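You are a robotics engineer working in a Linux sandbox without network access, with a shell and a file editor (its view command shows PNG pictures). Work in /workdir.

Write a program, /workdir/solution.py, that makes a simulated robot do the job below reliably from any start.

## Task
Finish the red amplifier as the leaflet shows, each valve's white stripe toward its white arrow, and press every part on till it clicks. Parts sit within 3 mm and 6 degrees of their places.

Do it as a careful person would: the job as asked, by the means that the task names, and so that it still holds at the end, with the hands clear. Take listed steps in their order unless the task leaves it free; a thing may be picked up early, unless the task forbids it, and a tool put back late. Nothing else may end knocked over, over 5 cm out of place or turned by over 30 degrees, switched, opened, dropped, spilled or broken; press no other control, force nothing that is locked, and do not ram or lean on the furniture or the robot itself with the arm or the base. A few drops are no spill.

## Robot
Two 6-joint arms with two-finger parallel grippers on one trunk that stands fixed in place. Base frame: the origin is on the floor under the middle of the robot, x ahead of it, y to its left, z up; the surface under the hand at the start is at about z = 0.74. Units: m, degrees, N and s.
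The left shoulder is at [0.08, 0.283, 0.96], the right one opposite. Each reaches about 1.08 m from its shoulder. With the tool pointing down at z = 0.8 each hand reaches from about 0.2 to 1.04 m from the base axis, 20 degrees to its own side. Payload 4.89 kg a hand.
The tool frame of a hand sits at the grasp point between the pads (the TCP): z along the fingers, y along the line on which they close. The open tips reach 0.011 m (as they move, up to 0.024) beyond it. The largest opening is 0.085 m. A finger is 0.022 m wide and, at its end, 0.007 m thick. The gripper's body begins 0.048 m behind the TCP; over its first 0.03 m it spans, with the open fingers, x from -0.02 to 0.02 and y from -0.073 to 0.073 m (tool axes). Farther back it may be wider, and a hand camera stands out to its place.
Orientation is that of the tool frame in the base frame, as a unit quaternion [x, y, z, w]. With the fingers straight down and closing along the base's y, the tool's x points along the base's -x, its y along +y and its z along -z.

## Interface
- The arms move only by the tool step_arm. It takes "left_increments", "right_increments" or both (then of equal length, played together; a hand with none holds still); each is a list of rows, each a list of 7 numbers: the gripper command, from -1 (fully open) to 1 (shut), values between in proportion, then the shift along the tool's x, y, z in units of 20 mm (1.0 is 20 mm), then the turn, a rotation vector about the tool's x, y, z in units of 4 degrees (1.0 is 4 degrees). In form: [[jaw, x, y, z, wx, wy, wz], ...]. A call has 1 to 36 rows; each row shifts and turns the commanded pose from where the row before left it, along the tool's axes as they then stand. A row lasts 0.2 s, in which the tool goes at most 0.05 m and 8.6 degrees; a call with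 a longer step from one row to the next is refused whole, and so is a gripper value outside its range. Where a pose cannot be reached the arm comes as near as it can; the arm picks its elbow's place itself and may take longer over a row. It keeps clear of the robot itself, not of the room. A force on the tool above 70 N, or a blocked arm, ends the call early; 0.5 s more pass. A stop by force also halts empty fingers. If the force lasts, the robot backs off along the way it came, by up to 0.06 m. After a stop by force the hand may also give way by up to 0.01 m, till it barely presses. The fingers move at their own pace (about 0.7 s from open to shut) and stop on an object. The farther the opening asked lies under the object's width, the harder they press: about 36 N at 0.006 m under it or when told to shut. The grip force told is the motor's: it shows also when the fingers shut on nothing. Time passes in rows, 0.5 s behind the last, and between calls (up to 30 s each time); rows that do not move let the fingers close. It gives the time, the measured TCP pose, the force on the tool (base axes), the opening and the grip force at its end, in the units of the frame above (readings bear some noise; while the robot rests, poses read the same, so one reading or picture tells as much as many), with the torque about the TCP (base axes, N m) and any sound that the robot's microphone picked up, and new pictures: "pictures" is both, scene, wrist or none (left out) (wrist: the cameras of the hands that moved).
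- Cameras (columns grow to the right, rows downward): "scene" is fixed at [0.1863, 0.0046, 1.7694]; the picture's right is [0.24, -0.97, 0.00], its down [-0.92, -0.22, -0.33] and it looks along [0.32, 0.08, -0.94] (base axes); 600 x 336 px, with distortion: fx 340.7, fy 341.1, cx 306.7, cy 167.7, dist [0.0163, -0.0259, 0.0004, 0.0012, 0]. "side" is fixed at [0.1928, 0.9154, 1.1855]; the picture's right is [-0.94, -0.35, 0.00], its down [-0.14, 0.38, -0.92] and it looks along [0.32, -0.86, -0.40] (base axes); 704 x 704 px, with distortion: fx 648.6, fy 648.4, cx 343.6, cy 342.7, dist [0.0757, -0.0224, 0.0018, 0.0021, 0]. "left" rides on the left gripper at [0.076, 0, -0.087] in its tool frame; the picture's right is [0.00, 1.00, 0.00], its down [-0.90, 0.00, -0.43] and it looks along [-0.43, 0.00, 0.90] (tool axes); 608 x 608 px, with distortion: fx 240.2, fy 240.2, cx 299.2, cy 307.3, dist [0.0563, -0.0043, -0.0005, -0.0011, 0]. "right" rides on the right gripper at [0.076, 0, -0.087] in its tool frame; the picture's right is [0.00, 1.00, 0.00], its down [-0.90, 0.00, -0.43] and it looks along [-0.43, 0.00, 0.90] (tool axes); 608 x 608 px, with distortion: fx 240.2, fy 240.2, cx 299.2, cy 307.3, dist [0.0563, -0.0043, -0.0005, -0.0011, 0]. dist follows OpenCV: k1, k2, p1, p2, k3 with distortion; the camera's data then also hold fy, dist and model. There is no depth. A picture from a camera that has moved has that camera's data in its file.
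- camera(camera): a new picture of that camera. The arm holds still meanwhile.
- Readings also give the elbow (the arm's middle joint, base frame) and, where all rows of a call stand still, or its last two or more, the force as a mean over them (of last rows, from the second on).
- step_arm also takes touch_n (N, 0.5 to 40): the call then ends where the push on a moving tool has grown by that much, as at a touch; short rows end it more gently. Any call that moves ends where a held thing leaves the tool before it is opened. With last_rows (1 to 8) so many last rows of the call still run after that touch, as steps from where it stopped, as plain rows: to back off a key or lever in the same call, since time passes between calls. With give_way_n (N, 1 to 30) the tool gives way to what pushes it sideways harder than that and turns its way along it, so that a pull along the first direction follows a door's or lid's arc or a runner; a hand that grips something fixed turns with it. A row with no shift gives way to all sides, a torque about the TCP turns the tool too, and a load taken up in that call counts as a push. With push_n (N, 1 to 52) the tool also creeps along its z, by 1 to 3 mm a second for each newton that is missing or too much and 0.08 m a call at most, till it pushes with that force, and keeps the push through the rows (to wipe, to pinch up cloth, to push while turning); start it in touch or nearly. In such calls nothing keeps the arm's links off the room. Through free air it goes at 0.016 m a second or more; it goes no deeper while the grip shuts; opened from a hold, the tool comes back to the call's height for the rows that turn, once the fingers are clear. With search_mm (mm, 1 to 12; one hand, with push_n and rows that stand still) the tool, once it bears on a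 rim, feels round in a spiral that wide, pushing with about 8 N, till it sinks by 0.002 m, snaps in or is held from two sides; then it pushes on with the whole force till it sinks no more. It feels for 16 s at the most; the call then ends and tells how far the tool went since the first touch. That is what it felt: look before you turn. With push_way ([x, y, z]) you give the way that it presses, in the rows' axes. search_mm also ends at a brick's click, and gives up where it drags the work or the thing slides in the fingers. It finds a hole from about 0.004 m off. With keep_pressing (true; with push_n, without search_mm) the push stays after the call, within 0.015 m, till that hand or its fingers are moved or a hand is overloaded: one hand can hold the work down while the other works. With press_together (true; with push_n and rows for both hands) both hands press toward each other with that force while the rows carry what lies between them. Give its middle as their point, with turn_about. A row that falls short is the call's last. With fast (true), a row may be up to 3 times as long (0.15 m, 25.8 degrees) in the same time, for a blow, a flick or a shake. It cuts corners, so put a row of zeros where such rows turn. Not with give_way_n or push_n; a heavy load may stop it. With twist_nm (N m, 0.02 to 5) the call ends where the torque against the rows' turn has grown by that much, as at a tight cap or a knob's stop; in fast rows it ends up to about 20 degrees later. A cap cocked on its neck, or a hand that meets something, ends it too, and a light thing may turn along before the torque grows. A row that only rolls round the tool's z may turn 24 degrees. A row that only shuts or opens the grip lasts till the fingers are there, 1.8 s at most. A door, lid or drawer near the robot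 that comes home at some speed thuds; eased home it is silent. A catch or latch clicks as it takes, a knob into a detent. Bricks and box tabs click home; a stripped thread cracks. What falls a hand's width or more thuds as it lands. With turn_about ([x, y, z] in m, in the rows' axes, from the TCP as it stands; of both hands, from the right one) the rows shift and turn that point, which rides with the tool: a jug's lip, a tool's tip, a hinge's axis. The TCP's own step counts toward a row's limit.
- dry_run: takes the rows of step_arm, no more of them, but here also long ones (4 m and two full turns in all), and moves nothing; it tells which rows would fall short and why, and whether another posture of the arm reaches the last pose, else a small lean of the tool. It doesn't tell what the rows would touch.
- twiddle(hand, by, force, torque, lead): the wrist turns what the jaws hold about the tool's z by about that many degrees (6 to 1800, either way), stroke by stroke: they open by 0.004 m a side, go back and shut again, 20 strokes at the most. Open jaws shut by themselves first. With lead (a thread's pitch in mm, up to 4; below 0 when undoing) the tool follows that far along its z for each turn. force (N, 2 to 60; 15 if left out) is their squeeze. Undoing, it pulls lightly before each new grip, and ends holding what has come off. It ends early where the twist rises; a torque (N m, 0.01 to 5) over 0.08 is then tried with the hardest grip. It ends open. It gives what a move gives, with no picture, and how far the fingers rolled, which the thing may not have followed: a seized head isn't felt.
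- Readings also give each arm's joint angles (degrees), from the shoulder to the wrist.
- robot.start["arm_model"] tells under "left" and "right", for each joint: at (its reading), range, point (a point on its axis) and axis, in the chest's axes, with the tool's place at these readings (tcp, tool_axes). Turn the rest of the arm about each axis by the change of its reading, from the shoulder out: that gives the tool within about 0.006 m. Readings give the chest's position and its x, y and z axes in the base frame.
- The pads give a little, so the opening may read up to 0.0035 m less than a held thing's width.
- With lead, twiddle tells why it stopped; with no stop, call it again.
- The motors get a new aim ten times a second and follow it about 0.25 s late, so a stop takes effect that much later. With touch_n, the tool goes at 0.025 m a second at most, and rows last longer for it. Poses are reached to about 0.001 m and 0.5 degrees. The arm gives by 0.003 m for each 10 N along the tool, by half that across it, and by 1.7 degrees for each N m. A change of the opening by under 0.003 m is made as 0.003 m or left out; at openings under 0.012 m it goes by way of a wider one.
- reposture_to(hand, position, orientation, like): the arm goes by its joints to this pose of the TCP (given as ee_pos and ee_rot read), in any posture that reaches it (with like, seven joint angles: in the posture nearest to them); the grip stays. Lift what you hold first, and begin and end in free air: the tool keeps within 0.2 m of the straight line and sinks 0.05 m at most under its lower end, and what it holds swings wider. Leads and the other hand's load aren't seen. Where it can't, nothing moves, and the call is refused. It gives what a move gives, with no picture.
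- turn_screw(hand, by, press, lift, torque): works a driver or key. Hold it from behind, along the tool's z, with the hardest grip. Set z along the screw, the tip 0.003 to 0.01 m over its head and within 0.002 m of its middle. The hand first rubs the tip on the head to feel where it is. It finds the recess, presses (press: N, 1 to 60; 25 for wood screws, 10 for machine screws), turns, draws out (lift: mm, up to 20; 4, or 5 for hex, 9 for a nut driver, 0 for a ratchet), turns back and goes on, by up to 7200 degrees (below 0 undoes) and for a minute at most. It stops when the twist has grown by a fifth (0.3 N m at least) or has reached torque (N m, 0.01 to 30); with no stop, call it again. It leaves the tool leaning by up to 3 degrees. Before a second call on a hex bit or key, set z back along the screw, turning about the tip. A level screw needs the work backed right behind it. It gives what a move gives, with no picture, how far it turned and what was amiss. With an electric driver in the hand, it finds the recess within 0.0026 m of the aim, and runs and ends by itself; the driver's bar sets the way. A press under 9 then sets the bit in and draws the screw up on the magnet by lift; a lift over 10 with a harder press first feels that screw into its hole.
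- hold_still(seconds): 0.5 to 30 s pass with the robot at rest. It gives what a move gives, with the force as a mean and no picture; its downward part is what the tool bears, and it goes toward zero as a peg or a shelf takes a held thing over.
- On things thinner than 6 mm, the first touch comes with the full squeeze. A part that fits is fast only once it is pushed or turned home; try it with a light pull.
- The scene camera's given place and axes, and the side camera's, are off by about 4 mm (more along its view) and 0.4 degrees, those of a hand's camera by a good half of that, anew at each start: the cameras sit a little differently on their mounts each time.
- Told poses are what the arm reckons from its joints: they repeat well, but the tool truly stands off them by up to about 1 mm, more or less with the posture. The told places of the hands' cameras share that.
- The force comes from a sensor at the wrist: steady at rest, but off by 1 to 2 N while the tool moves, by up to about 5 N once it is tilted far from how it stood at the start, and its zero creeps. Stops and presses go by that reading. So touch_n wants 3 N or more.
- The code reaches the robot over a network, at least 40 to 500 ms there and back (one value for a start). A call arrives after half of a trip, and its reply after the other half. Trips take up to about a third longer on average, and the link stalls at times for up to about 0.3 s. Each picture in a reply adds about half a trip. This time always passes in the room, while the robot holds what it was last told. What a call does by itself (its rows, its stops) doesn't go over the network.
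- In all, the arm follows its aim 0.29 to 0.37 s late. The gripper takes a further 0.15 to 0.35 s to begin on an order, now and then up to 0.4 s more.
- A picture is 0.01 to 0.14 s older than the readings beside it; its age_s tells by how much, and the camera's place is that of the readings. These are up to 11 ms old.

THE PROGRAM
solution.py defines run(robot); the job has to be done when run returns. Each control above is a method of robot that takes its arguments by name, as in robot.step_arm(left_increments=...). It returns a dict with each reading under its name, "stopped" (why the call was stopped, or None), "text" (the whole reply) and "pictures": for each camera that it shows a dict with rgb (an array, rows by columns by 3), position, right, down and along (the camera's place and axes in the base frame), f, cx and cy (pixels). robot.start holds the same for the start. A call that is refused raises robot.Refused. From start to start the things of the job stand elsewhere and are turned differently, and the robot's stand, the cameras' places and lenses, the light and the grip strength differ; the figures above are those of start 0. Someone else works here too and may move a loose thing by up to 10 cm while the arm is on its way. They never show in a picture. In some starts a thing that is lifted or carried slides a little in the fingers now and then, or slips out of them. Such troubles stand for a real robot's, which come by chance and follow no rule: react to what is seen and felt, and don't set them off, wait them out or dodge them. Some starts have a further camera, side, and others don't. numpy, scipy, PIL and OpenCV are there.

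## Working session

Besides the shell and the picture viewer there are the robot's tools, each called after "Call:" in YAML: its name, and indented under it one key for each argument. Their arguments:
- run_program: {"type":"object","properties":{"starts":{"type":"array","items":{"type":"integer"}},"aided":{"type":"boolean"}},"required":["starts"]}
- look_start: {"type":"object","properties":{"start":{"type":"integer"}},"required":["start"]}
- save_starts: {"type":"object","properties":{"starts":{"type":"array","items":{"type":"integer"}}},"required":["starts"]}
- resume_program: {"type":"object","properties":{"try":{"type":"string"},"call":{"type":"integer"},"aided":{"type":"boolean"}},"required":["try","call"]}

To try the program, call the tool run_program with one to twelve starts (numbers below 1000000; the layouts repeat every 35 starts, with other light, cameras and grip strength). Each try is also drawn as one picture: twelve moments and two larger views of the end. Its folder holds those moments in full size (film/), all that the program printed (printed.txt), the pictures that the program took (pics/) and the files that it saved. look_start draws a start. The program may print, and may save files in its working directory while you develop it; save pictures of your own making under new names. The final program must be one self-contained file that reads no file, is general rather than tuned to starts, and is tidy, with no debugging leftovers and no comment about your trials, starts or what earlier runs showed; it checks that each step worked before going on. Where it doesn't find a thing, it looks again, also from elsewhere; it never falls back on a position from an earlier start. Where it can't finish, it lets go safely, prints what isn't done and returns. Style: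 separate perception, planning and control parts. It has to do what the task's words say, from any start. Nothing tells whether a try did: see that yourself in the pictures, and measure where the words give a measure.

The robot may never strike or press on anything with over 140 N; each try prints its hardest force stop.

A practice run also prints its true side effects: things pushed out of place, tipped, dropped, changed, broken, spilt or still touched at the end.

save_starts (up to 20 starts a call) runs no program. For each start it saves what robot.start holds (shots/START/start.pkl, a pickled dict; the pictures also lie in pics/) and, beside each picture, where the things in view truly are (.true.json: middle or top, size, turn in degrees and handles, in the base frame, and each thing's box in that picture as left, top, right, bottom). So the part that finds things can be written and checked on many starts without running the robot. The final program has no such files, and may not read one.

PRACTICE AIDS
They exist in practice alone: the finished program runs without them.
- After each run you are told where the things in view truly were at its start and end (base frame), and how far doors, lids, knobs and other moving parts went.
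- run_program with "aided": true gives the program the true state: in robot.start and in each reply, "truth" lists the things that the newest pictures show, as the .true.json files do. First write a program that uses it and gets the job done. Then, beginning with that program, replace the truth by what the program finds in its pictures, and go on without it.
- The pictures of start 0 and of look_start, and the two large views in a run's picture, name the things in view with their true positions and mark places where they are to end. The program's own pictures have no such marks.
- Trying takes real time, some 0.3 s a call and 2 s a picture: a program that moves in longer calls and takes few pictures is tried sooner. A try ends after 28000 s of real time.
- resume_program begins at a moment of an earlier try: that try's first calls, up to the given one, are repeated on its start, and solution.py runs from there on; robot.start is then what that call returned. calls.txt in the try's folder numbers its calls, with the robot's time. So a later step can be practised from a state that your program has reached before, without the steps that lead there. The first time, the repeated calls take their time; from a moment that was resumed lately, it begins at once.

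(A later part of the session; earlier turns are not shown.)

View /tmp/m.png

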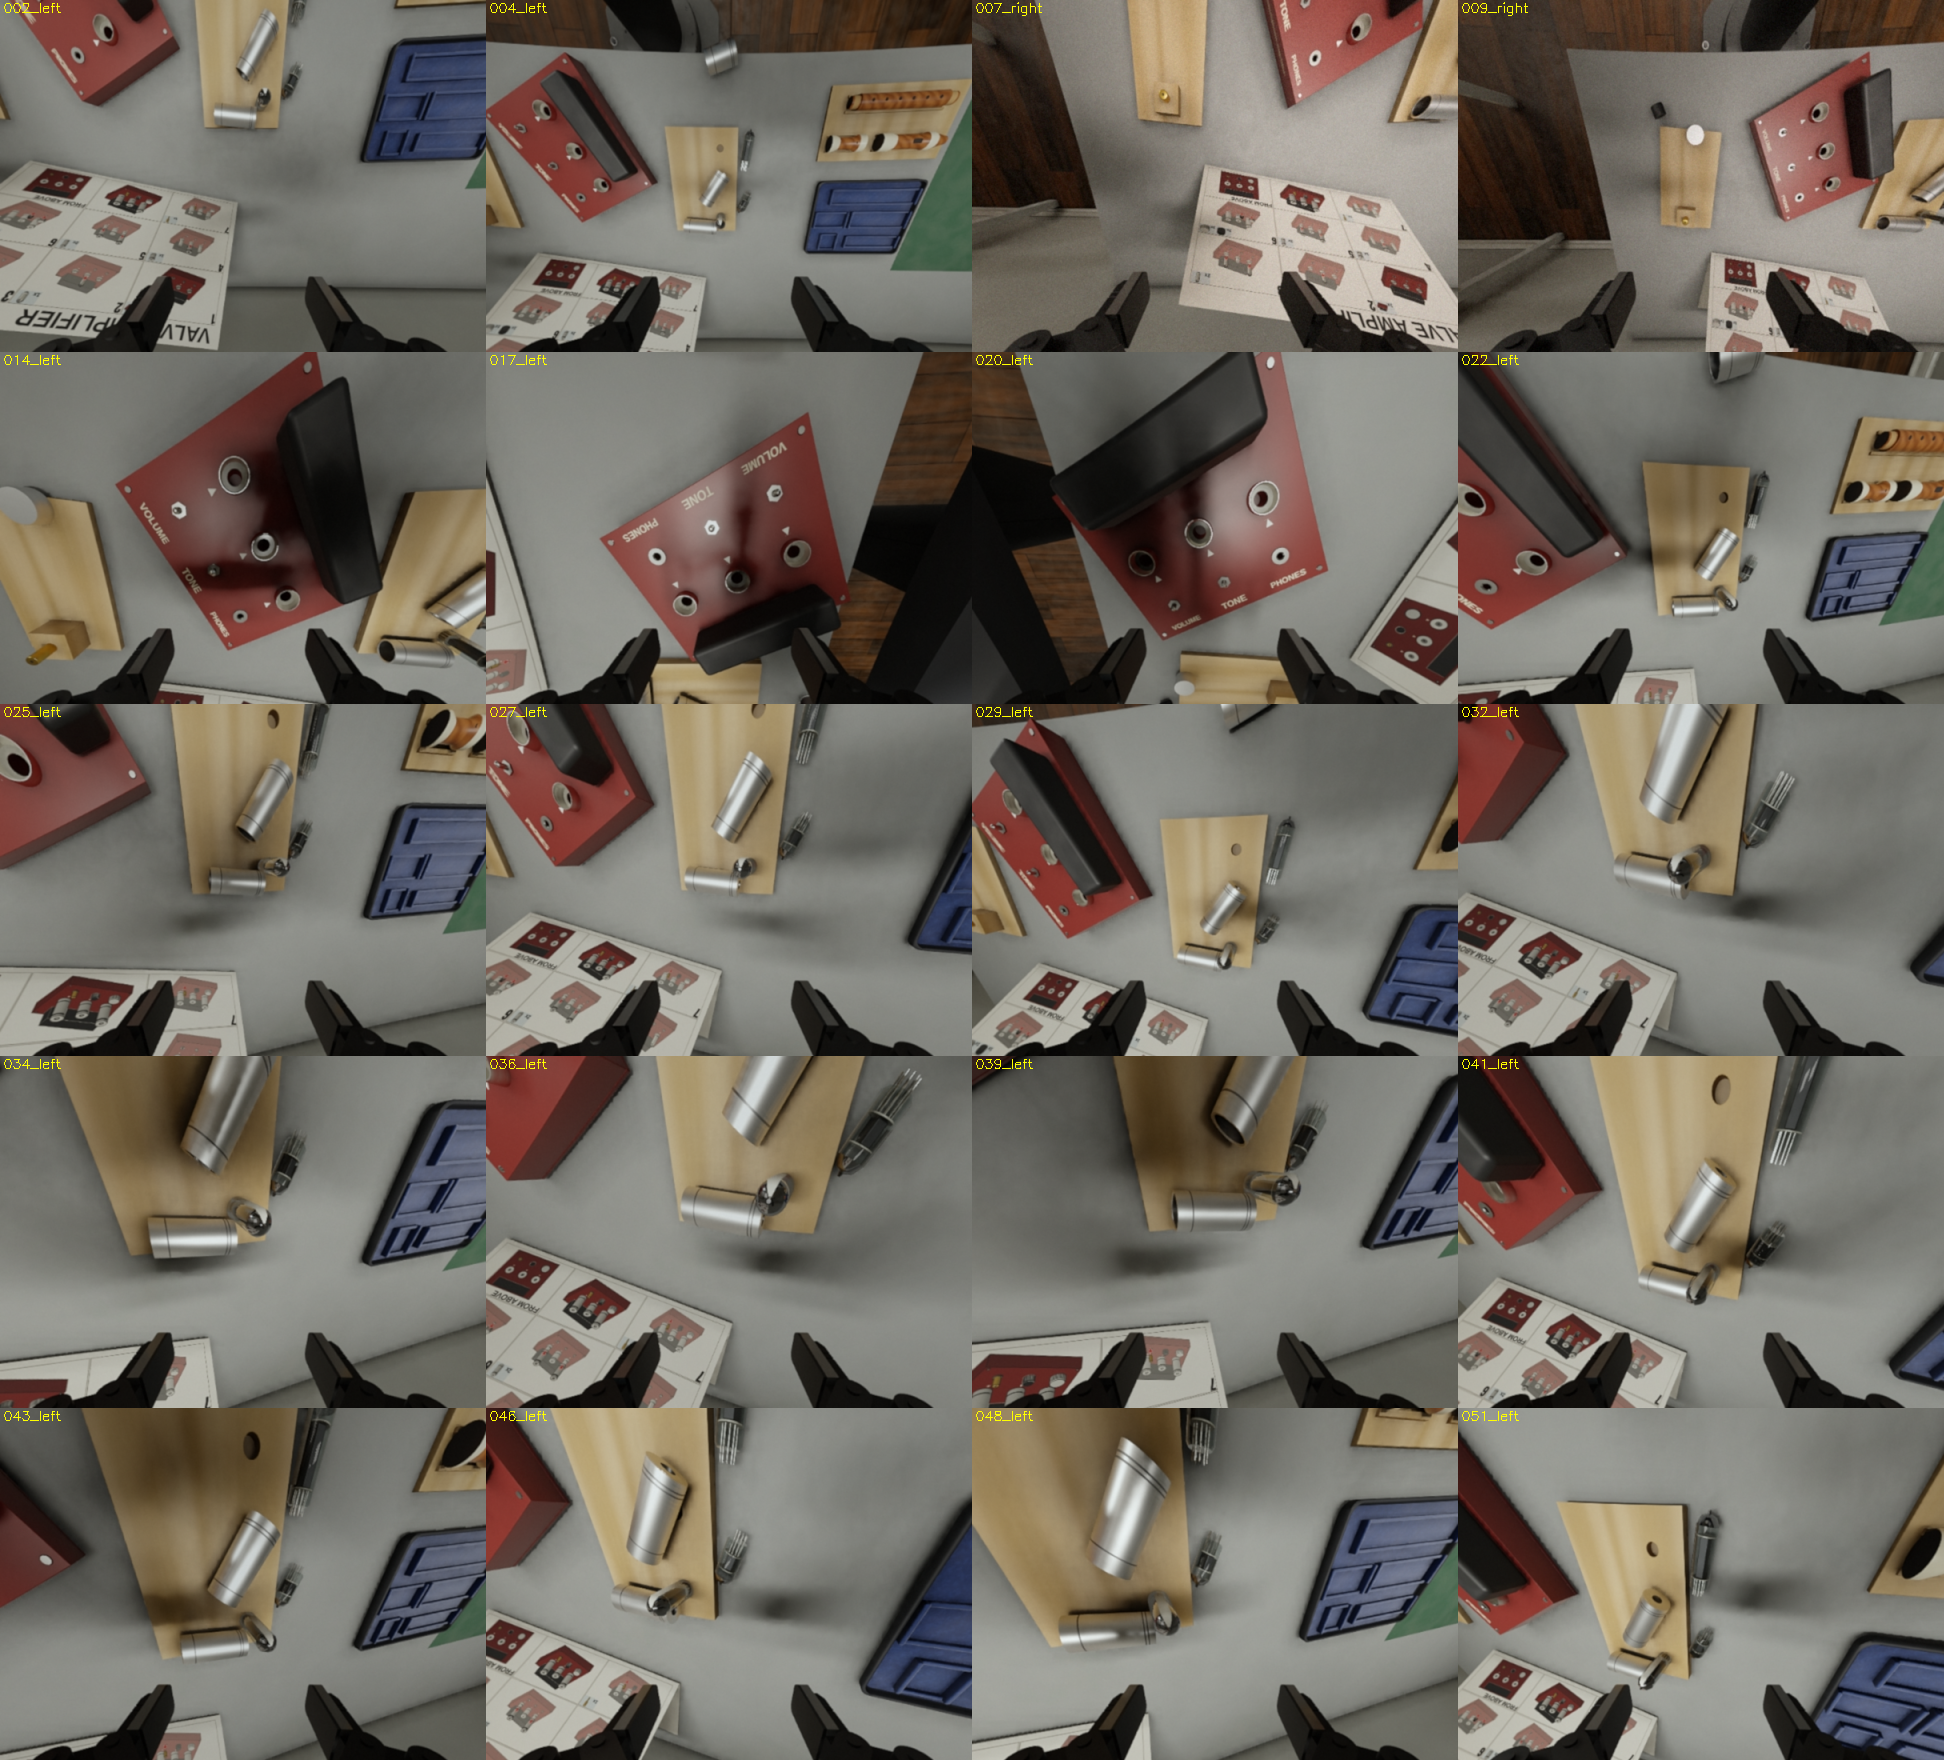

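Call:
run_program:
  starts: [105,108,109,110,111,112,113,114,115,116,117,118]
  aided: true

```text
start 105: the program ran to its end; ended at 88 s after 73 calls; force stops 0; side effects: none; picture: runs/015_start105/film.png
truly, at the start (base frame, m): headphone amplifier middle [0.414, -0.003, 0.784], turned 76.0 degrees; short valve middle [0.23, 0.256, 0.751], turned 0.0 degrees; tall valve middle [0.366, 0.146, 0.751], turned -90.0 degrees; tall valve middle [0.432, 0.346, 0.75], turned -7.0 degrees; short valve shield middle [0.594, 0.305, 0.756], turned -162.0 degrees; tall valve shield middle [0.36, 0.475, 0.756], turned 89.0 degrees; tall valve shield middle [0.498, 0.214, 0.77], turned -178.0 degrees; volume knob middle [0.44, -0.249, 0.759], turned -54.0 degrees; tone knob middle [0.525, -0.157, 0.752], turned 85.0 degrees; jack adapter middle [0.475, -0.205, 0.779], turned -90.0 degrees; amplifier leaflet middle [0.699, 0.11, 0.873], turned -95.0 degrees; valve board middle [0.405, 0.255, 0.747], turned -90.0 degrees; knob board middle [0.405, -0.205, 0.761], turned -90.0 degrees; recorder foot joint middle [0.33, 0.53, 0.762], turned -90.0 degrees; recorder case middle [0.485, 0.61, 0.749], turned -90.0 degrees
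truly, at the end (base frame, m): headphone amplifier middle [0.414, -0.003, 0.784], turned 76.0 degrees; short valve middle [0.23, 0.256, 0.751], turned 0.0 degrees; tall valve middle [0.366, 0.146, 0.751], turned -90.0 degrees; tall valve middle [0.432, 0.346, 0.75], turned -7.0 degrees; short valve shield middle [0.594, 0.305, 0.756], turned -162.0 degrees; tall valve shield middle [0.36, 0.475, 0.756], turned 89.0 degrees; tall valve shield middle [0.498, 0.214, 0.77], turned -178.0 degrees; volume knob middle [0.44, -0.249, 0.759], turned -54.0 degrees; tone knob middle [0.525, -0.157, 0.752], turned 85.0 degrees; jack adapter middle [0.475, -0.205, 0.779], turned -90.0 degrees; knob board middle [0.405, -0.205, 0.761], turned -90.0 degrees; amplifier leaflet middle [0.699, 0.11, 0.873], turned -95.0 degrees; valve board middle [0.405, 0.255, 0.747], turned -90.0 degrees; recorder foot joint middle [0.33, 0.53, 0.762], turned -90.0 degrees; recorder case middle [0.485, 0.61, 0.749], turned -90.0 degrees; recorder head joint middle [0.33, 0.647, 0.763], turned -90.0 degrees

start 108: the program ran to its end; ended at 91 s after 73 calls; force stops 0; side effects: none; picture: runs/015_start108/film.png
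truly, at the start (base frame, m): headphone amplifier middle [0.583, -0.017, 0.784], turned -173.0 degrees; short valve middle [0.556, 0.288, 0.75], turned 81.0 degrees; tall valve middle [0.688, 0.142, 0.75], turned 6.0 degrees; tall valve middle [0.48, 0.117, 0.75], turned -4.0 degrees; short valve shield middle [0.605, 0.297, 0.762], turned 113.0 degrees; tall valve shield middle [0.474, 0.237, 0.77], turned 116.0 degrees; tall valve shield middle [0.591, 0.121, 0.766], turned -138.0 degrees; volume knob middle [0.515, -0.294, 0.759], turned 131.0 degrees; tone knob middle [0.643, -0.255, 0.749], turned -110.0 degrees; jack adapter middle [0.594, -0.256, 0.779], turned -63.0 degrees; valve board middle [0.555, 0.205, 0.747], turned -90.0 degrees; knob board middle [0.532, -0.288, 0.761], turned -63.0 degrees; recorder foot joint middle [0.48, 0.48, 0.762], turned -90.0 degrees; recorder case middle [0.635, 0.56, 0.749], turned -90.0 degrees; recorder rest middle [0.45, 0.555, 0.746], turned -90.0 degrees; recorder middle joint middle [0.417, 0.555, 0.76], turned -90.0 degrees
truly, at the end (base frame, m): headphone amplifier middle [0.583, -0.017, 0.784], turned -173.0 degrees; short valve middle [0.556, 0.288, 0.75], turned 81.0 degrees; tall valve middle [0.688, 0.142, 0.75], turned 6.0 degrees; tall valve middle [0.48, 0.117, 0.75], turned -4.0 degrees; short valve shield middle [0.605, 0.297, 0.762], turned 113.0 degrees; tall valve shield middle [0.474, 0.237, 0.77], turned 116.0 degrees; tall valve shield middle [0.591, 0.121, 0.766], turned -138.0 degrees; volume knob middle [0.515, -0.294, 0.759], turned 131.0 degrees; tone knob middle [0.643, -0.255, 0.749], turned -110.0 degrees; jack adapter middle [0.594, -0.256, 0.779], turned -63.0 degrees; knob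 board middle [0.532, -0.288, 0.761], turned -63.0 degrees; recorder foot joint middle [0.48, 0.48, 0.762], turned -90.0 degrees; recorder middle joint middle [0.417, 0.555, 0.76], turned -90.0 degrees; recorder head joint middle [0.48, 0.597, 0.763], turned -90.0 degrees; recorder rest middle [0.45, 0.555, 0.746], turned -90.0 degrees; recorder case middle [0.635, 0.56, 0.749], turned -90.0 degrees

start 109: the program ran to its end; ended at 87 s after 73 calls; force stops 0; side effects: none; picture: runs/015_start109/film.png
truly, at the start (base frame, m): headphone amplifier middle [0.49, -0.125, 0.784], turned -163.0 degrees; short valve middle [0.555, 0.14, 0.771], turned -90.0 degrees; tall valve middle [0.436, 0.132, 0.75], turned 179.0 degrees; tall valve middle [0.6, 0.188, 0.75], turned -2.0 degrees; short valve shield middle [0.566, 0.04, 0.77], turned 49.0 degrees; tall valve shield middle [0.597, 0.115, 0.77], turned -153.0 degrees; tall valve shield middle [0.635, 0.044, 0.77], turned 115.0 degrees; volume knob middle [0.666, -0.305, 0.754], turned -35.0 degrees; tone knob middle [0.512, -0.358, 0.759], turned 28.0 degrees; jack adapter middle [0.613, -0.352, 0.779], turned -100.0 degrees; knob board middle [0.544, -0.34, 0.761], turned -100.0 degrees; valve board middle [0.555, 0.105, 0.747], turned -90.0 degrees; amplifier leaflet middle [0.894, -0.098, 0.873], turned -95.0 degrees; recorder foot joint middle [0.479, 0.38, 0.762], turned -90.0 degrees
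truly, at the end (base frame, m): headphone amplifier middle [0.49, -0.125, 0.784], turned -163.0 degrees; short valve middle [0.555, 0.14, 0.771], turned -90.0 degrees; tall valve middle [0.436, 0.132, 0.75], turned 179.0 degrees; tall valve middle [0.6, 0.188, 0.75], turned -2.0 degrees; short valve shield middle [0.566, 0.04, 0.77], turned 49.0 degrees; tall valve shield middle [0.597, 0.115, 0.77], turned -153.0 degrees; tall valve shield middle [0.635, 0.044, 0.77], turned 115.0 degrees; volume knob middle [0.666, -0.305, 0.754], turned -35.0 degrees; tone knob middle [0.512, -0.358, 0.759], turned 28.0 degrees; jack adapter middle [0.613, -0.352, 0.779], turned -100.0 degrees; knob board middle [0.544, -0.34, 0.761], turned -100.0 degrees; recorder middle joint middle [0.417, 0.455, 0.76], turned -90.0 degrees; recorder head joint middle [0.48, 0.497, 0.763], turned -90.0 degrees; recorder foot joint middle [0.479, 0.38, 0.762], turned -90.0 degrees; recorder rest middle [0.45, 0.455, 0.746], turned -90.0 degrees; recorder case middle [0.635, 0.46, 0.749], turned -90.0 degrees

start 110: the program ran to its end; ended at 87 s after 73 calls; force stops 0; side effects: none; picture: runs/015_start110/film.png
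truly, at the start (base frame, m): headphone amplifier middle [0.48, -0.043, 0.784], turned -122.0 degrees; short valve middle [0.415, 0.102, 0.751], turned -129.0 degrees; tall valve middle [0.442, 0.291, 0.775], turned -178.0 degrees; tall valve middle [0.585, 0.113, 0.75], turned -87.0 degrees; short valve shield middle [0.553, 0.243, 0.77], turned -165.0 degrees; tall valve shield middle [0.478, 0.348, 0.756], turned -72.0 degrees; tall valve shield middle [0.369, 0.184, 0.756], turned -173.0 degrees; volume knob middle [0.51, -0.333, 0.755], turned -174.0 degrees; tone knob middle [0.432, -0.218, 0.759], turned -169.0 degrees; jack adapter middle [0.551, -0.262, 0.779], turned -90.0 degrees; recorder foot joint middle [0.43, 0.48, 0.762], turned -90.0 degrees; recorder case middle [0.585, 0.56, 0.749], turned -90.0 degrees; knob board middle [0.481, -0.262, 0.761], turned -90.0 degrees; valve board middle [0.505, 0.205, 0.747], turned -90.0 degrees; recorder head joint middle [0.43, 0.597, 0.763], turned -90.0 degrees; amplifier leaflet middle [0.819, 0.024, 0.873], turned -97.0 degrees
truly, at the end (base frame, m): headphone amplifier middle [0.48, -0.043, 0.784], turned -122.0 degrees; short valve middle [0.415, 0.102, 0.751], turned -129.0 degrees; tall valve middle [0.442, 0.291, 0.775], turned -178.0 degrees; tall valve middle [0.585, 0.113, 0.75], turned -87.0 degrees; short valve shield middle [0.553, 0.243, 0.77], turned -165.0 degrees; tall valve shield middle [0.478, 0.348, 0.756], turned -72.0 degrees; tall valve shield middle [0.369, 0.184, 0.756], turned -173.0 degrees; volume knob middle [0.51, -0.333, 0.755], turned -174.0 degrees; tone knob middle [0.432, -0.218, 0.759], turned -169.0 degrees; jack adapter middle [0.551, -0.262, 0.779], turned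 -90.0 degrees; knob board middle [0.481, -0.262, 0.761], turned -90.0 degrees; recorder foot joint middle [0.43, 0.48, 0.762], turned -90.0 degrees; recorder middle joint middle [0.367, 0.555, 0.76], turned -90.0 degrees; recorder head joint middle [0.43, 0.597, 0.763], turned -90.0 degrees; recorder rest middle [0.4, 0.555, 0.746], turned -90.0 degrees; recorder case middle [0.585, 0.56, 0.749], turned -90.0 degrees

start 111: the program ran to its end; ended at 81 s after 73 calls; force stops 0; side effects: none; picture: runs/015_start111/film.png
truly, at the start (base frame, m): headphone amplifier middle [0.372, -0.096, 0.784], turned -36.0 degrees; short valve middle [0.44, 0.186, 0.771], turned -108.0 degrees; tall valve middle [0.317, 0.199, 0.75], turned 63.0 degrees; tall valve middle [0.402, 0.066, 0.75], turned -7.0 degrees; short valve shield middle [0.431, 0.137, 0.77], turned -164.0 degrees; tall valve shield middle [0.397, 0.214, 0.77], turned -32.0 degrees; tall valve shield middle [0.361, 0.116, 0.77], turned 103.0 degrees; volume knob middle [0.354, -0.369, 0.759], turned 59.0 degrees; tone knob middle [0.428, -0.309, 0.759], turned -138.0 degrees; jack adapter middle [0.51, -0.351, 0.779], turned -91.0 degrees; amplifier leaflet middle [0.692, -0.102, 0.873], turned -93.0 degrees; valve board middle [0.429, 0.153, 0.747], turned -108.0 degrees; knob board middle [0.44, -0.35, 0.761], turned -91.0 degrees; recorder foot joint middle [0.33, 0.43, 0.762], turned -90.0 degrees
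truly, at the end (base frame, m): headphone amplifier middle [0.372, -0.096, 0.784], turned -36.0 degrees; short valve middle [0.44, 0.186, 0.771], turned -108.0 degrees; tall valve middle [0.317, 0.199, 0.75], turned 63.0 degrees; tall valve middle [0.402, 0.066, 0.75], turned -7.0 degrees; short valve shield middle [0.431, 0.137, 0.77], turned -164.0 degrees; tall valve shield middle [0.397, 0.214, 0.77], turned -32.0 degrees; tall valve shield middle [0.359, 0.115, 0.77], turned 106.0 degrees; volume knob middle [0.354, -0.369, 0.759], turned 59.0 degrees; tone knob middle [0.428, -0.309, 0.759], turned -138.0 degrees; jack adapter middle [0.51, -0.351, 0.779], turned -91.0 degrees; knob board middle [0.44, -0.35, 0.761], turned -91.0 degrees; recorder foot joint middle [0.33, 0.43, 0.762], turned -90.0 degrees; recorder head joint middle [0.33, 0.547, 0.763], turned -90.0 degrees; recorder case middle [0.485, 0.51, 0.749], turned -90.0 degrees; recorder middle joint middle [0.267, 0.505, 0.76], turned -90.0 degrees; recorder rest middle [0.3, 0.505, 0.746], turned -90.0 degrees

start 112: the program ran to its end; ended at 114 s after 73 calls; force stops 0; side effects: none; picture: runs/015_start112/film.png
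truly, at the start (base frame, m): headphone amplifier middle [0.538, -0.059, 0.784], turned 87.0 degrees; short valve middle [0.482, 0.288, 0.75], turned 166.0 degrees; tall valve middle [0.337, 0.289, 0.75], turned -26.0 degrees; tall valve middle [0.422, 0.279, 0.75], turned 72.0 degrees; short valve shield middle [0.409, 0.129, 0.77], turned 135.0 degrees; tall valve shield middle [0.358, 0.128, 0.77], turned 22.0 degrees; tall valve shield middle [0.585, 0.264, 0.756], turned 120.0 degrees; volume knob middle [0.423, -0.217, 0.759], turned 59.0 degrees; tone knob middle [0.488, -0.328, 0.754], turned -143.0 degrees; jack adapter middle [0.546, -0.258, 0.779], turned -90.0 degrees; knob board middle [0.476, -0.258, 0.761], turned -90.0 degrees; amplifier leaflet middle [0.774, 0.057, 0.873], turned -93.0 degrees; valve board middle [0.441, 0.191, 0.747], turned -90.0 degrees; recorder foot joint middle [0.38, 0.48, 0.762], turned -90.0 degrees; recorder case middle [0.535, 0.56, 0.749], turned -90.0 degrees
truly, at the end (base frame, m): headphone amplifier middle [0.538, -0.059, 0.784], turned 87.0 degrees; short valve middle [0.482, 0.288, 0.75], turned 166.0 degrees; tall valve middle [0.337, 0.289, 0.75], turned -26.0 degrees; tall valve middle [0.422, 0.279, 0.75], turned 72.0 degrees; short valve shield middle [0.409, 0.129, 0.77], turned 135.0 degrees; tall valve shield middle [0.358, 0.128, 0.77], turned 22.0 degrees; tall valve shield middle [0.585, 0.264, 0.756], turned 120.0 degrees; volume knob middle [0.423, -0.217, 0.759], turned 59.0 degrees; tone knob middle [0.488, -0.328, 0.754], turned -143.0 degrees; jack adapter middle [0.546, -0.258, 0.779], turned -90.0 degrees; knob board middle [0.476, -0.258, 0.761], turned -90.0 degrees; recorder foot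 joint middle [0.38, 0.48, 0.762], turned -90.0 degrees; recorder head joint middle [0.38, 0.597, 0.763], turned -90.0 degrees; recorder middle joint middle [0.317, 0.555, 0.76], turned -90.0 degrees; recorder rest middle [0.35, 0.555, 0.746], turned -90.0 degrees; recorder case middle [0.535, 0.56, 0.749], turned -90.0 degrees

start 113: the program ran to its end; ended at 90 s after 73 calls; force stops 0; side effects: none; picture: runs/015_start113/film.png
truly, at the start (base frame, m): headphone amplifier middle [0.388, -0.002, 0.784], turned 91.0 degrees; short valve middle [0.29, 0.239, 0.75], turned -10.0 degrees; tall valve middle [0.402, 0.17, 0.782], turned 1.0 degrees; tall valve middle [0.296, 0.285, 0.75], turned 70.0 degrees; short valve shield middle [0.389, 0.266, 0.77], turned -169.0 degrees; tall valve shield middle [0.398, 0.32, 0.77], turned -85.0 degrees; tall valve shield middle [0.483, 0.193, 0.77], turned -107.0 degrees; volume knob middle [0.361, -0.152, 0.759], turned 175.0 degrees; tone knob middle [0.387, -0.292, 0.752], turned 174.0 degrees; jack adapter middle [0.405, -0.206, 0.779], turned -93.0 degrees; amplifier leaflet middle [0.739, 0.017, 0.873], turned -86.0 degrees; valve board middle [0.435, 0.241, 0.747], turned 1.0 degrees; knob board middle [0.335, -0.202, 0.761], turned -93.0 degrees; recorder case middle [0.485, 0.61, 0.749], turned -90.0 degrees
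truly, at the end (base frame, m): headphone amplifier middle [0.388, -0.002, 0.784], turned 91.0 degrees; short valve middle [0.29, 0.239, 0.75], turned -10.0 degrees; tall valve middle [0.402, 0.17, 0.782], turned 1.0 degrees; tall valve middle [0.296, 0.285, 0.75], turned 70.0 degrees; short valve shield middle [0.389, 0.266, 0.77], turned -169.0 degrees; tall valve shield middle [0.398, 0.32, 0.77], turned -85.0 degrees; tall valve shield middle [0.483, 0.193, 0.77], turned -107.0 degrees; volume knob middle [0.361, -0.152, 0.759], turned 175.0 degrees; tone knob middle [0.387, -0.292, 0.752], turned 174.0 degrees; jack adapter middle [0.405, -0.206, 0.779], turned -93.0 degrees; knob board middle [0.335, -0.202, 0.761], turned -93.0 degrees; recorder foot joint middle [0.33, 0.53, 0.762], turned -90.0 degrees; recorder case middle [0.485, 0.61, 0.749], turned -90.0 degrees; recorder head joint middle [0.33, 0.647, 0.763], turned -90.0 degrees; recorder middle joint middle [0.267, 0.605, 0.76], turned -90.0 degrees; recorder rest middle [0.3, 0.605, 0.746], turned -90.0 degrees

start 114: the program ran to its end; ended at 85 s after 73 calls; force stops 0; side effects: none; picture: runs/015_start114/film.png
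truly, at the start (base frame, m): headphone amplifier middle [0.399, -0.058, 0.784], turned 8.0 degrees; short valve middle [0.378, 0.287, 0.75], turned 4.0 degrees; tall valve middle [0.334, 0.238, 0.75], turned -80.0 degrees; tall valve middle [0.578, 0.214, 0.75], turned 75.0 degrees; short valve shield middle [0.439, 0.144, 0.77], turned 16.0 degrees; tall valve shield middle [0.371, 0.146, 0.77], turned 79.0 degrees; tall valve shield middle [0.496, 0.387, 0.756], turned -98.0 degrees; volume knob middle [0.547, -0.275, 0.757], turned 121.0 degrees; tone knob middle [0.394, -0.279, 0.759], turned 59.0 degrees; jack adapter middle [0.498, -0.245, 0.779], turned -71.0 degrees; amplifier leaflet middle [0.72, -0.088, 0.873], turned -82.0 degrees; knob board middle [0.432, -0.267, 0.761], turned -71.0 degrees; valve board middle [0.455, 0.205, 0.747], turned -90.0 degrees; recorder case middle [0.535, 0.56, 0.749], turned -90.0 degrees
truly, at the end (base frame, m): headphone amplifier middle [0.399, -0.058, 0.784], turned 8.0 degrees; short valve middle [0.378, 0.287, 0.75], turned 4.0 degrees; tall valve middle [0.334, 0.238, 0.75], turned -80.0 degrees; tall valve middle [0.578, 0.214, 0.75], turned 75.0 degrees; short valve shield middle [0.439, 0.144, 0.77], turned 16.0 degrees; tall valve shield middle [0.371, 0.146, 0.77], turned 79.0 degrees; tall valve shield middle [0.496, 0.387, 0.756], turned -98.0 degrees; volume knob middle [0.547, -0.275, 0.757], turned 121.0 degrees; tone knob middle [0.394, -0.279, 0.759], turned 59.0 degrees; jack adapter middle [0.498, -0.245, 0.779], turned -71.0 degrees; knob board middle [0.432, -0.267, 0.761], turned -71.0 degrees; recorder foot joint middle [0.379, 0.48, 0.762], turned -90.0 degrees; recorder head joint middle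 [0.379, 0.597, 0.763], turned -90.0 degrees; recorder middle joint middle [0.317, 0.555, 0.76], turned -90.0 degrees; recorder rest middle [0.35, 0.555, 0.746], turned -90.0 degrees; amplifier leaflet middle [0.72, -0.088, 0.873], turned -82.0 degrees

start 115: the program ran to its end; ended at 93 s after 73 calls; force stops 0; side effects: none; picture: runs/015_start115/film.png
truly, at the start (base frame, m): headphone amplifier middle [0.428, -0.074, 0.784], turned 104.0 degrees; short valve middle [0.441, 0.194, 0.771], turned -91.0 degrees; tall valve middle [0.371, 0.195, 0.782], turned -91.0 degrees; tall valve middle [0.58, 0.144, 0.75], turned 83.0 degrees; short valve shield middle [0.515, 0.2, 0.77], turned 46.0 degrees; tall valve shield middle [0.437, 0.143, 0.77], turned 73.0 degrees; tall valve shield middle [0.363, 0.121, 0.77], turned 62.0 degrees; volume knob middle [0.377, -0.342, 0.759], turned -77.0 degrees; tone knob middle [0.374, -0.268, 0.759], turned -59.0 degrees; jack adapter middle [0.459, -0.286, 0.779], turned -85.0 degrees; amplifier leaflet middle [0.739, -0.103, 0.873], turned -96.0 degrees; knob board middle [0.389, -0.292, 0.761], turned -85.0 degrees; valve board middle [0.441, 0.159, 0.747], turned -91.0 degrees; recorder foot joint middle [0.38, 0.43, 0.762], turned -90.0 degrees; recorder case middle [0.535, 0.51, 0.749], turned -90.0 degrees
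truly, at the end (base frame, m): headphone amplifier middle [0.428, -0.074, 0.784], turned 104.0 degrees; short valve middle [0.441, 0.194, 0.771], turned -91.0 degrees; tall valve middle [0.371, 0.195, 0.782], turned -91.0 degrees; tall valve middle [0.58, 0.144, 0.75], turned 83.0 degrees; short valve shield middle [0.515, 0.2, 0.77], turned 46.0 degrees; tall valve shield middle [0.437, 0.143, 0.77], turned 73.0 degrees; tall valve shield middle [0.363, 0.121, 0.77], turned 62.0 degrees; volume knob middle [0.377, -0.342, 0.759], turned -77.0 degrees; tone knob middle [0.374, -0.268, 0.759], turned -59.0 degrees; jack adapter middle [0.459, -0.286, 0.779], turned -85.0 degrees; knob board middle [0.389, -0.292, 0.761], turned -85.0 degrees; recorder foot joint middle [0.38, 0.43, 0.762], turned -90.0 degrees; recorder head joint middle [0.38, 0.547, 0.763], turned -90.0 degrees; recorder middle joint middle [0.317, 0.505, 0.76], turned -90.0 degrees; recorder rest middle [0.35, 0.505, 0.746], turned -90.0 degrees; recorder case middle [0.535, 0.51, 0.749], turned -90.0 degrees

start 116: the program ran to its end; ended at 98 s after 73 calls; force stops 0; side effects: none; picture: runs/015_start116/film.png
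truly, at the start (base frame, m): headphone amplifier middle [0.386, -0.083, 0.784], turned -107.0 degrees; short valve middle [0.409, 0.182, 0.771], turned -90.0 degrees; tall valve middle [0.339, 0.182, 0.782], turned -90.0 degrees; tall valve middle [0.295, 0.071, 0.75], turned -151.0 degrees; short valve shield middle [0.39, 0.108, 0.77], turned 61.0 degrees; tall valve shield middle [0.477, 0.191, 0.77], turned -32.0 degrees; tall valve shield middle [0.479, 0.115, 0.79], turned -90.0 degrees; volume knob middle [0.303, -0.356, 0.759], turned -125.0 degrees; tone knob middle [0.322, -0.267, 0.759], turned 100.0 degrees; jack adapter middle [0.432, -0.299, 0.779], turned -91.0 degrees; knob board middle [0.362, -0.298, 0.761], turned -91.0 degrees; amplifier leaflet middle [0.63, 0.021, 0.873], turned -90.0 degrees; valve board middle [0.409, 0.147, 0.747], turned -90.0 degrees; recorder case middle [0.485, 0.51, 0.749], turned -90.0 degrees
truly, at the end (base frame, m): headphone amplifier middle [0.386, -0.083, 0.784], turned -107.0 degrees; short valve middle [0.409, 0.182, 0.771], turned -90.0 degrees; tall valve middle [0.339, 0.182, 0.782], turned -90.0 degrees; tall valve middle [0.295, 0.071, 0.75], turned -151.0 degrees; short valve shield middle [0.39, 0.108, 0.77], turned 61.0 degrees; tall valve shield middle [0.477, 0.191, 0.77], turned -32.0 degrees; tall valve shield middle [0.479, 0.115, 0.79], turned -90.0 degrees; volume knob middle [0.303, -0.356, 0.759], turned -125.0 degrees; tone knob middle [0.322, -0.267, 0.759], turned 100.0 degrees; jack adapter middle [0.432, -0.299, 0.779], turned -91.0 degrees; knob board middle [0.362, -0.298, 0.761], turned -91.0 degrees; recorder foot joint middle [0.329, 0.43, 0.762], turned -90.0 degrees; recorder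 head joint middle [0.329, 0.547, 0.763], turned -90.0 degrees; recorder case middle [0.485, 0.51, 0.749], turned -90.0 degrees; recorder middle joint middle [0.267, 0.505, 0.76], turned -90.0 degrees; recorder rest middle [0.3, 0.505, 0.746], turned -90.0 degrees

start 117: the program ran to its end; ended at 86 s after 73 calls; force stops 0; side effects: none; picture: runs/015_start117/film.png
truly, at the start (base frame, m): headphone amplifier middle [0.462, 0.039, 0.784], turned 169.0 degrees; short valve middle [0.396, 0.222, 0.75], turned -168.0 degrees; tall valve middle [0.577, 0.153, 0.75], turned 10.0 degrees; tall valve middle [0.383, 0.295, 0.75], turned -175.0 degrees; short valve shield middle [0.456, 0.335, 0.77], turned -92.0 degrees; tall valve shield middle [0.641, 0.357, 0.756], turned 3.0 degrees; tall valve shield middle [0.562, 0.332, 0.77], turned -116.0 degrees; volume knob middle [0.491, -0.143, 0.755], turned -96.0 degrees; tone knob middle [0.482, -0.24, 0.759], turned -179.0 degrees; jack adapter middle [0.59, -0.231, 0.779], turned -99.0 degrees; knob board middle [0.521, -0.22, 0.761], turned -99.0 degrees; recorder case middle [0.585, 0.61, 0.749], turned -90.0 degrees; amplifier leaflet middle [0.797, -0.02, 0.873], turned -101.0 degrees; recorder foot joint middle [0.43, 0.53, 0.762], turned -90.0 degrees; recorder head joint middle [0.43, 0.647, 0.763], turned -90.0 degrees; valve board middle [0.517, 0.283, 0.747], turned -79.0 degrees
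truly, at the end (base frame, m): headphone amplifier middle [0.462, 0.039, 0.784], turned 169.0 degrees; short valve middle [0.396, 0.222, 0.75], turned -168.0 degrees; tall valve middle [0.577, 0.153, 0.75], turned 10.0 degrees; tall valve middle [0.383, 0.295, 0.75], turned -175.0 degrees; short valve shield middle [0.456, 0.335, 0.77], turned -92.0 degrees; tall valve shield middle [0.641, 0.357, 0.756], turned 3.0 degrees; tall valve shield middle [0.562, 0.332, 0.77], turned -116.0 degrees; volume knob middle [0.491, -0.143, 0.755], turned -96.0 degrees; tone knob middle [0.482, -0.24, 0.759], turned -179.0 degrees; jack adapter middle [0.59, -0.231, 0.779], turned -99.0 degrees; knob board middle [0.521, -0.22, 0.761], turned -99.0 degrees; amplifier leaflet middle [0.797, -0.02, 0.873], turned -101.0 degrees; recorder foot joint middle [0.43, 0.53, 0.762], turned -90.0 degrees; recorder middle joint middle [0.367, 0.605, 0.76], turned -90.0 degrees; recorder head joint middle [0.43, 0.647, 0.763], turned -90.0 degrees; recorder rest middle [0.4, 0.605, 0.746], turned -90.0 degrees

start 118: the program ran to its end; ended at 96 s after 67 calls; force stops 0; side effects: none; picture: runs/015_start118/film.png
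truly, at the start (base frame, m): headphone amplifier middle [0.714, -0.125, 0.784], turned -146.0 degrees; short valve middle [0.829, 0.134, 0.771], turned -143.0 degrees; tall valve middle [0.787, 0.19, 0.782], turned -143.0 degrees; tall valve middle [0.871, 0.078, 0.782], turned -143.0 degrees; short valve shield middle [0.807, 0.057, 0.77], turned 163.0 degrees; tall valve shield middle [0.706, 0.134, 0.77], turned 47.0 degrees; tall valve shield middle [0.895, 0.273, 0.756], turned -147.0 degrees; volume knob middle [0.44, -0.22, 0.759], turned 141.0 degrees; tone knob middle [0.451, -0.136, 0.759], turned -44.0 degrees; jack adapter middle [0.502, -0.213, 0.779], turned -129.0 degrees; knob board middle [0.447, -0.169, 0.761], turned -129.0 degrees; valve board middle [0.801, 0.113, 0.747], turned -143.0 degrees; amplifier leaflet middle [0.874, -0.324, 0.873], turned -144.0 degrees
truly, at the end (base frame, m): headphone amplifier middle [0.714, -0.125, 0.784], turned -146.0 degrees; short valve middle [0.829, 0.134, 0.771], turned -143.0 degrees; tall valve middle [0.787, 0.19, 0.782], turned -143.0 degrees; tall valve middle [0.871, 0.078, 0.782], turned -143.0 degrees; short valve shield middle [0.807, 0.057, 0.77], turned 163.0 degrees; tall valve shield middle [0.706, 0.134, 0.77], turned 47.0 degrees; tall valve shield middle [0.895, 0.273, 0.756], turned -147.0 degrees; volume knob middle [0.44, -0.22, 0.759], turned 141.0 degrees; tone knob middle [0.451, -0.136, 0.759], turned -44.0 degrees; jack adapter middle [0.502, -0.213, 0.779], turned -129.0 degrees; knob board middle [0.447, -0.169, 0.761], turned -129.0 degrees; amplifier leaflet middle [0.874, -0.324, 0.873], turned -144.0 degrees; valve board middle [0.801, 0.113, 0.747], turned -143.0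 degrees
```

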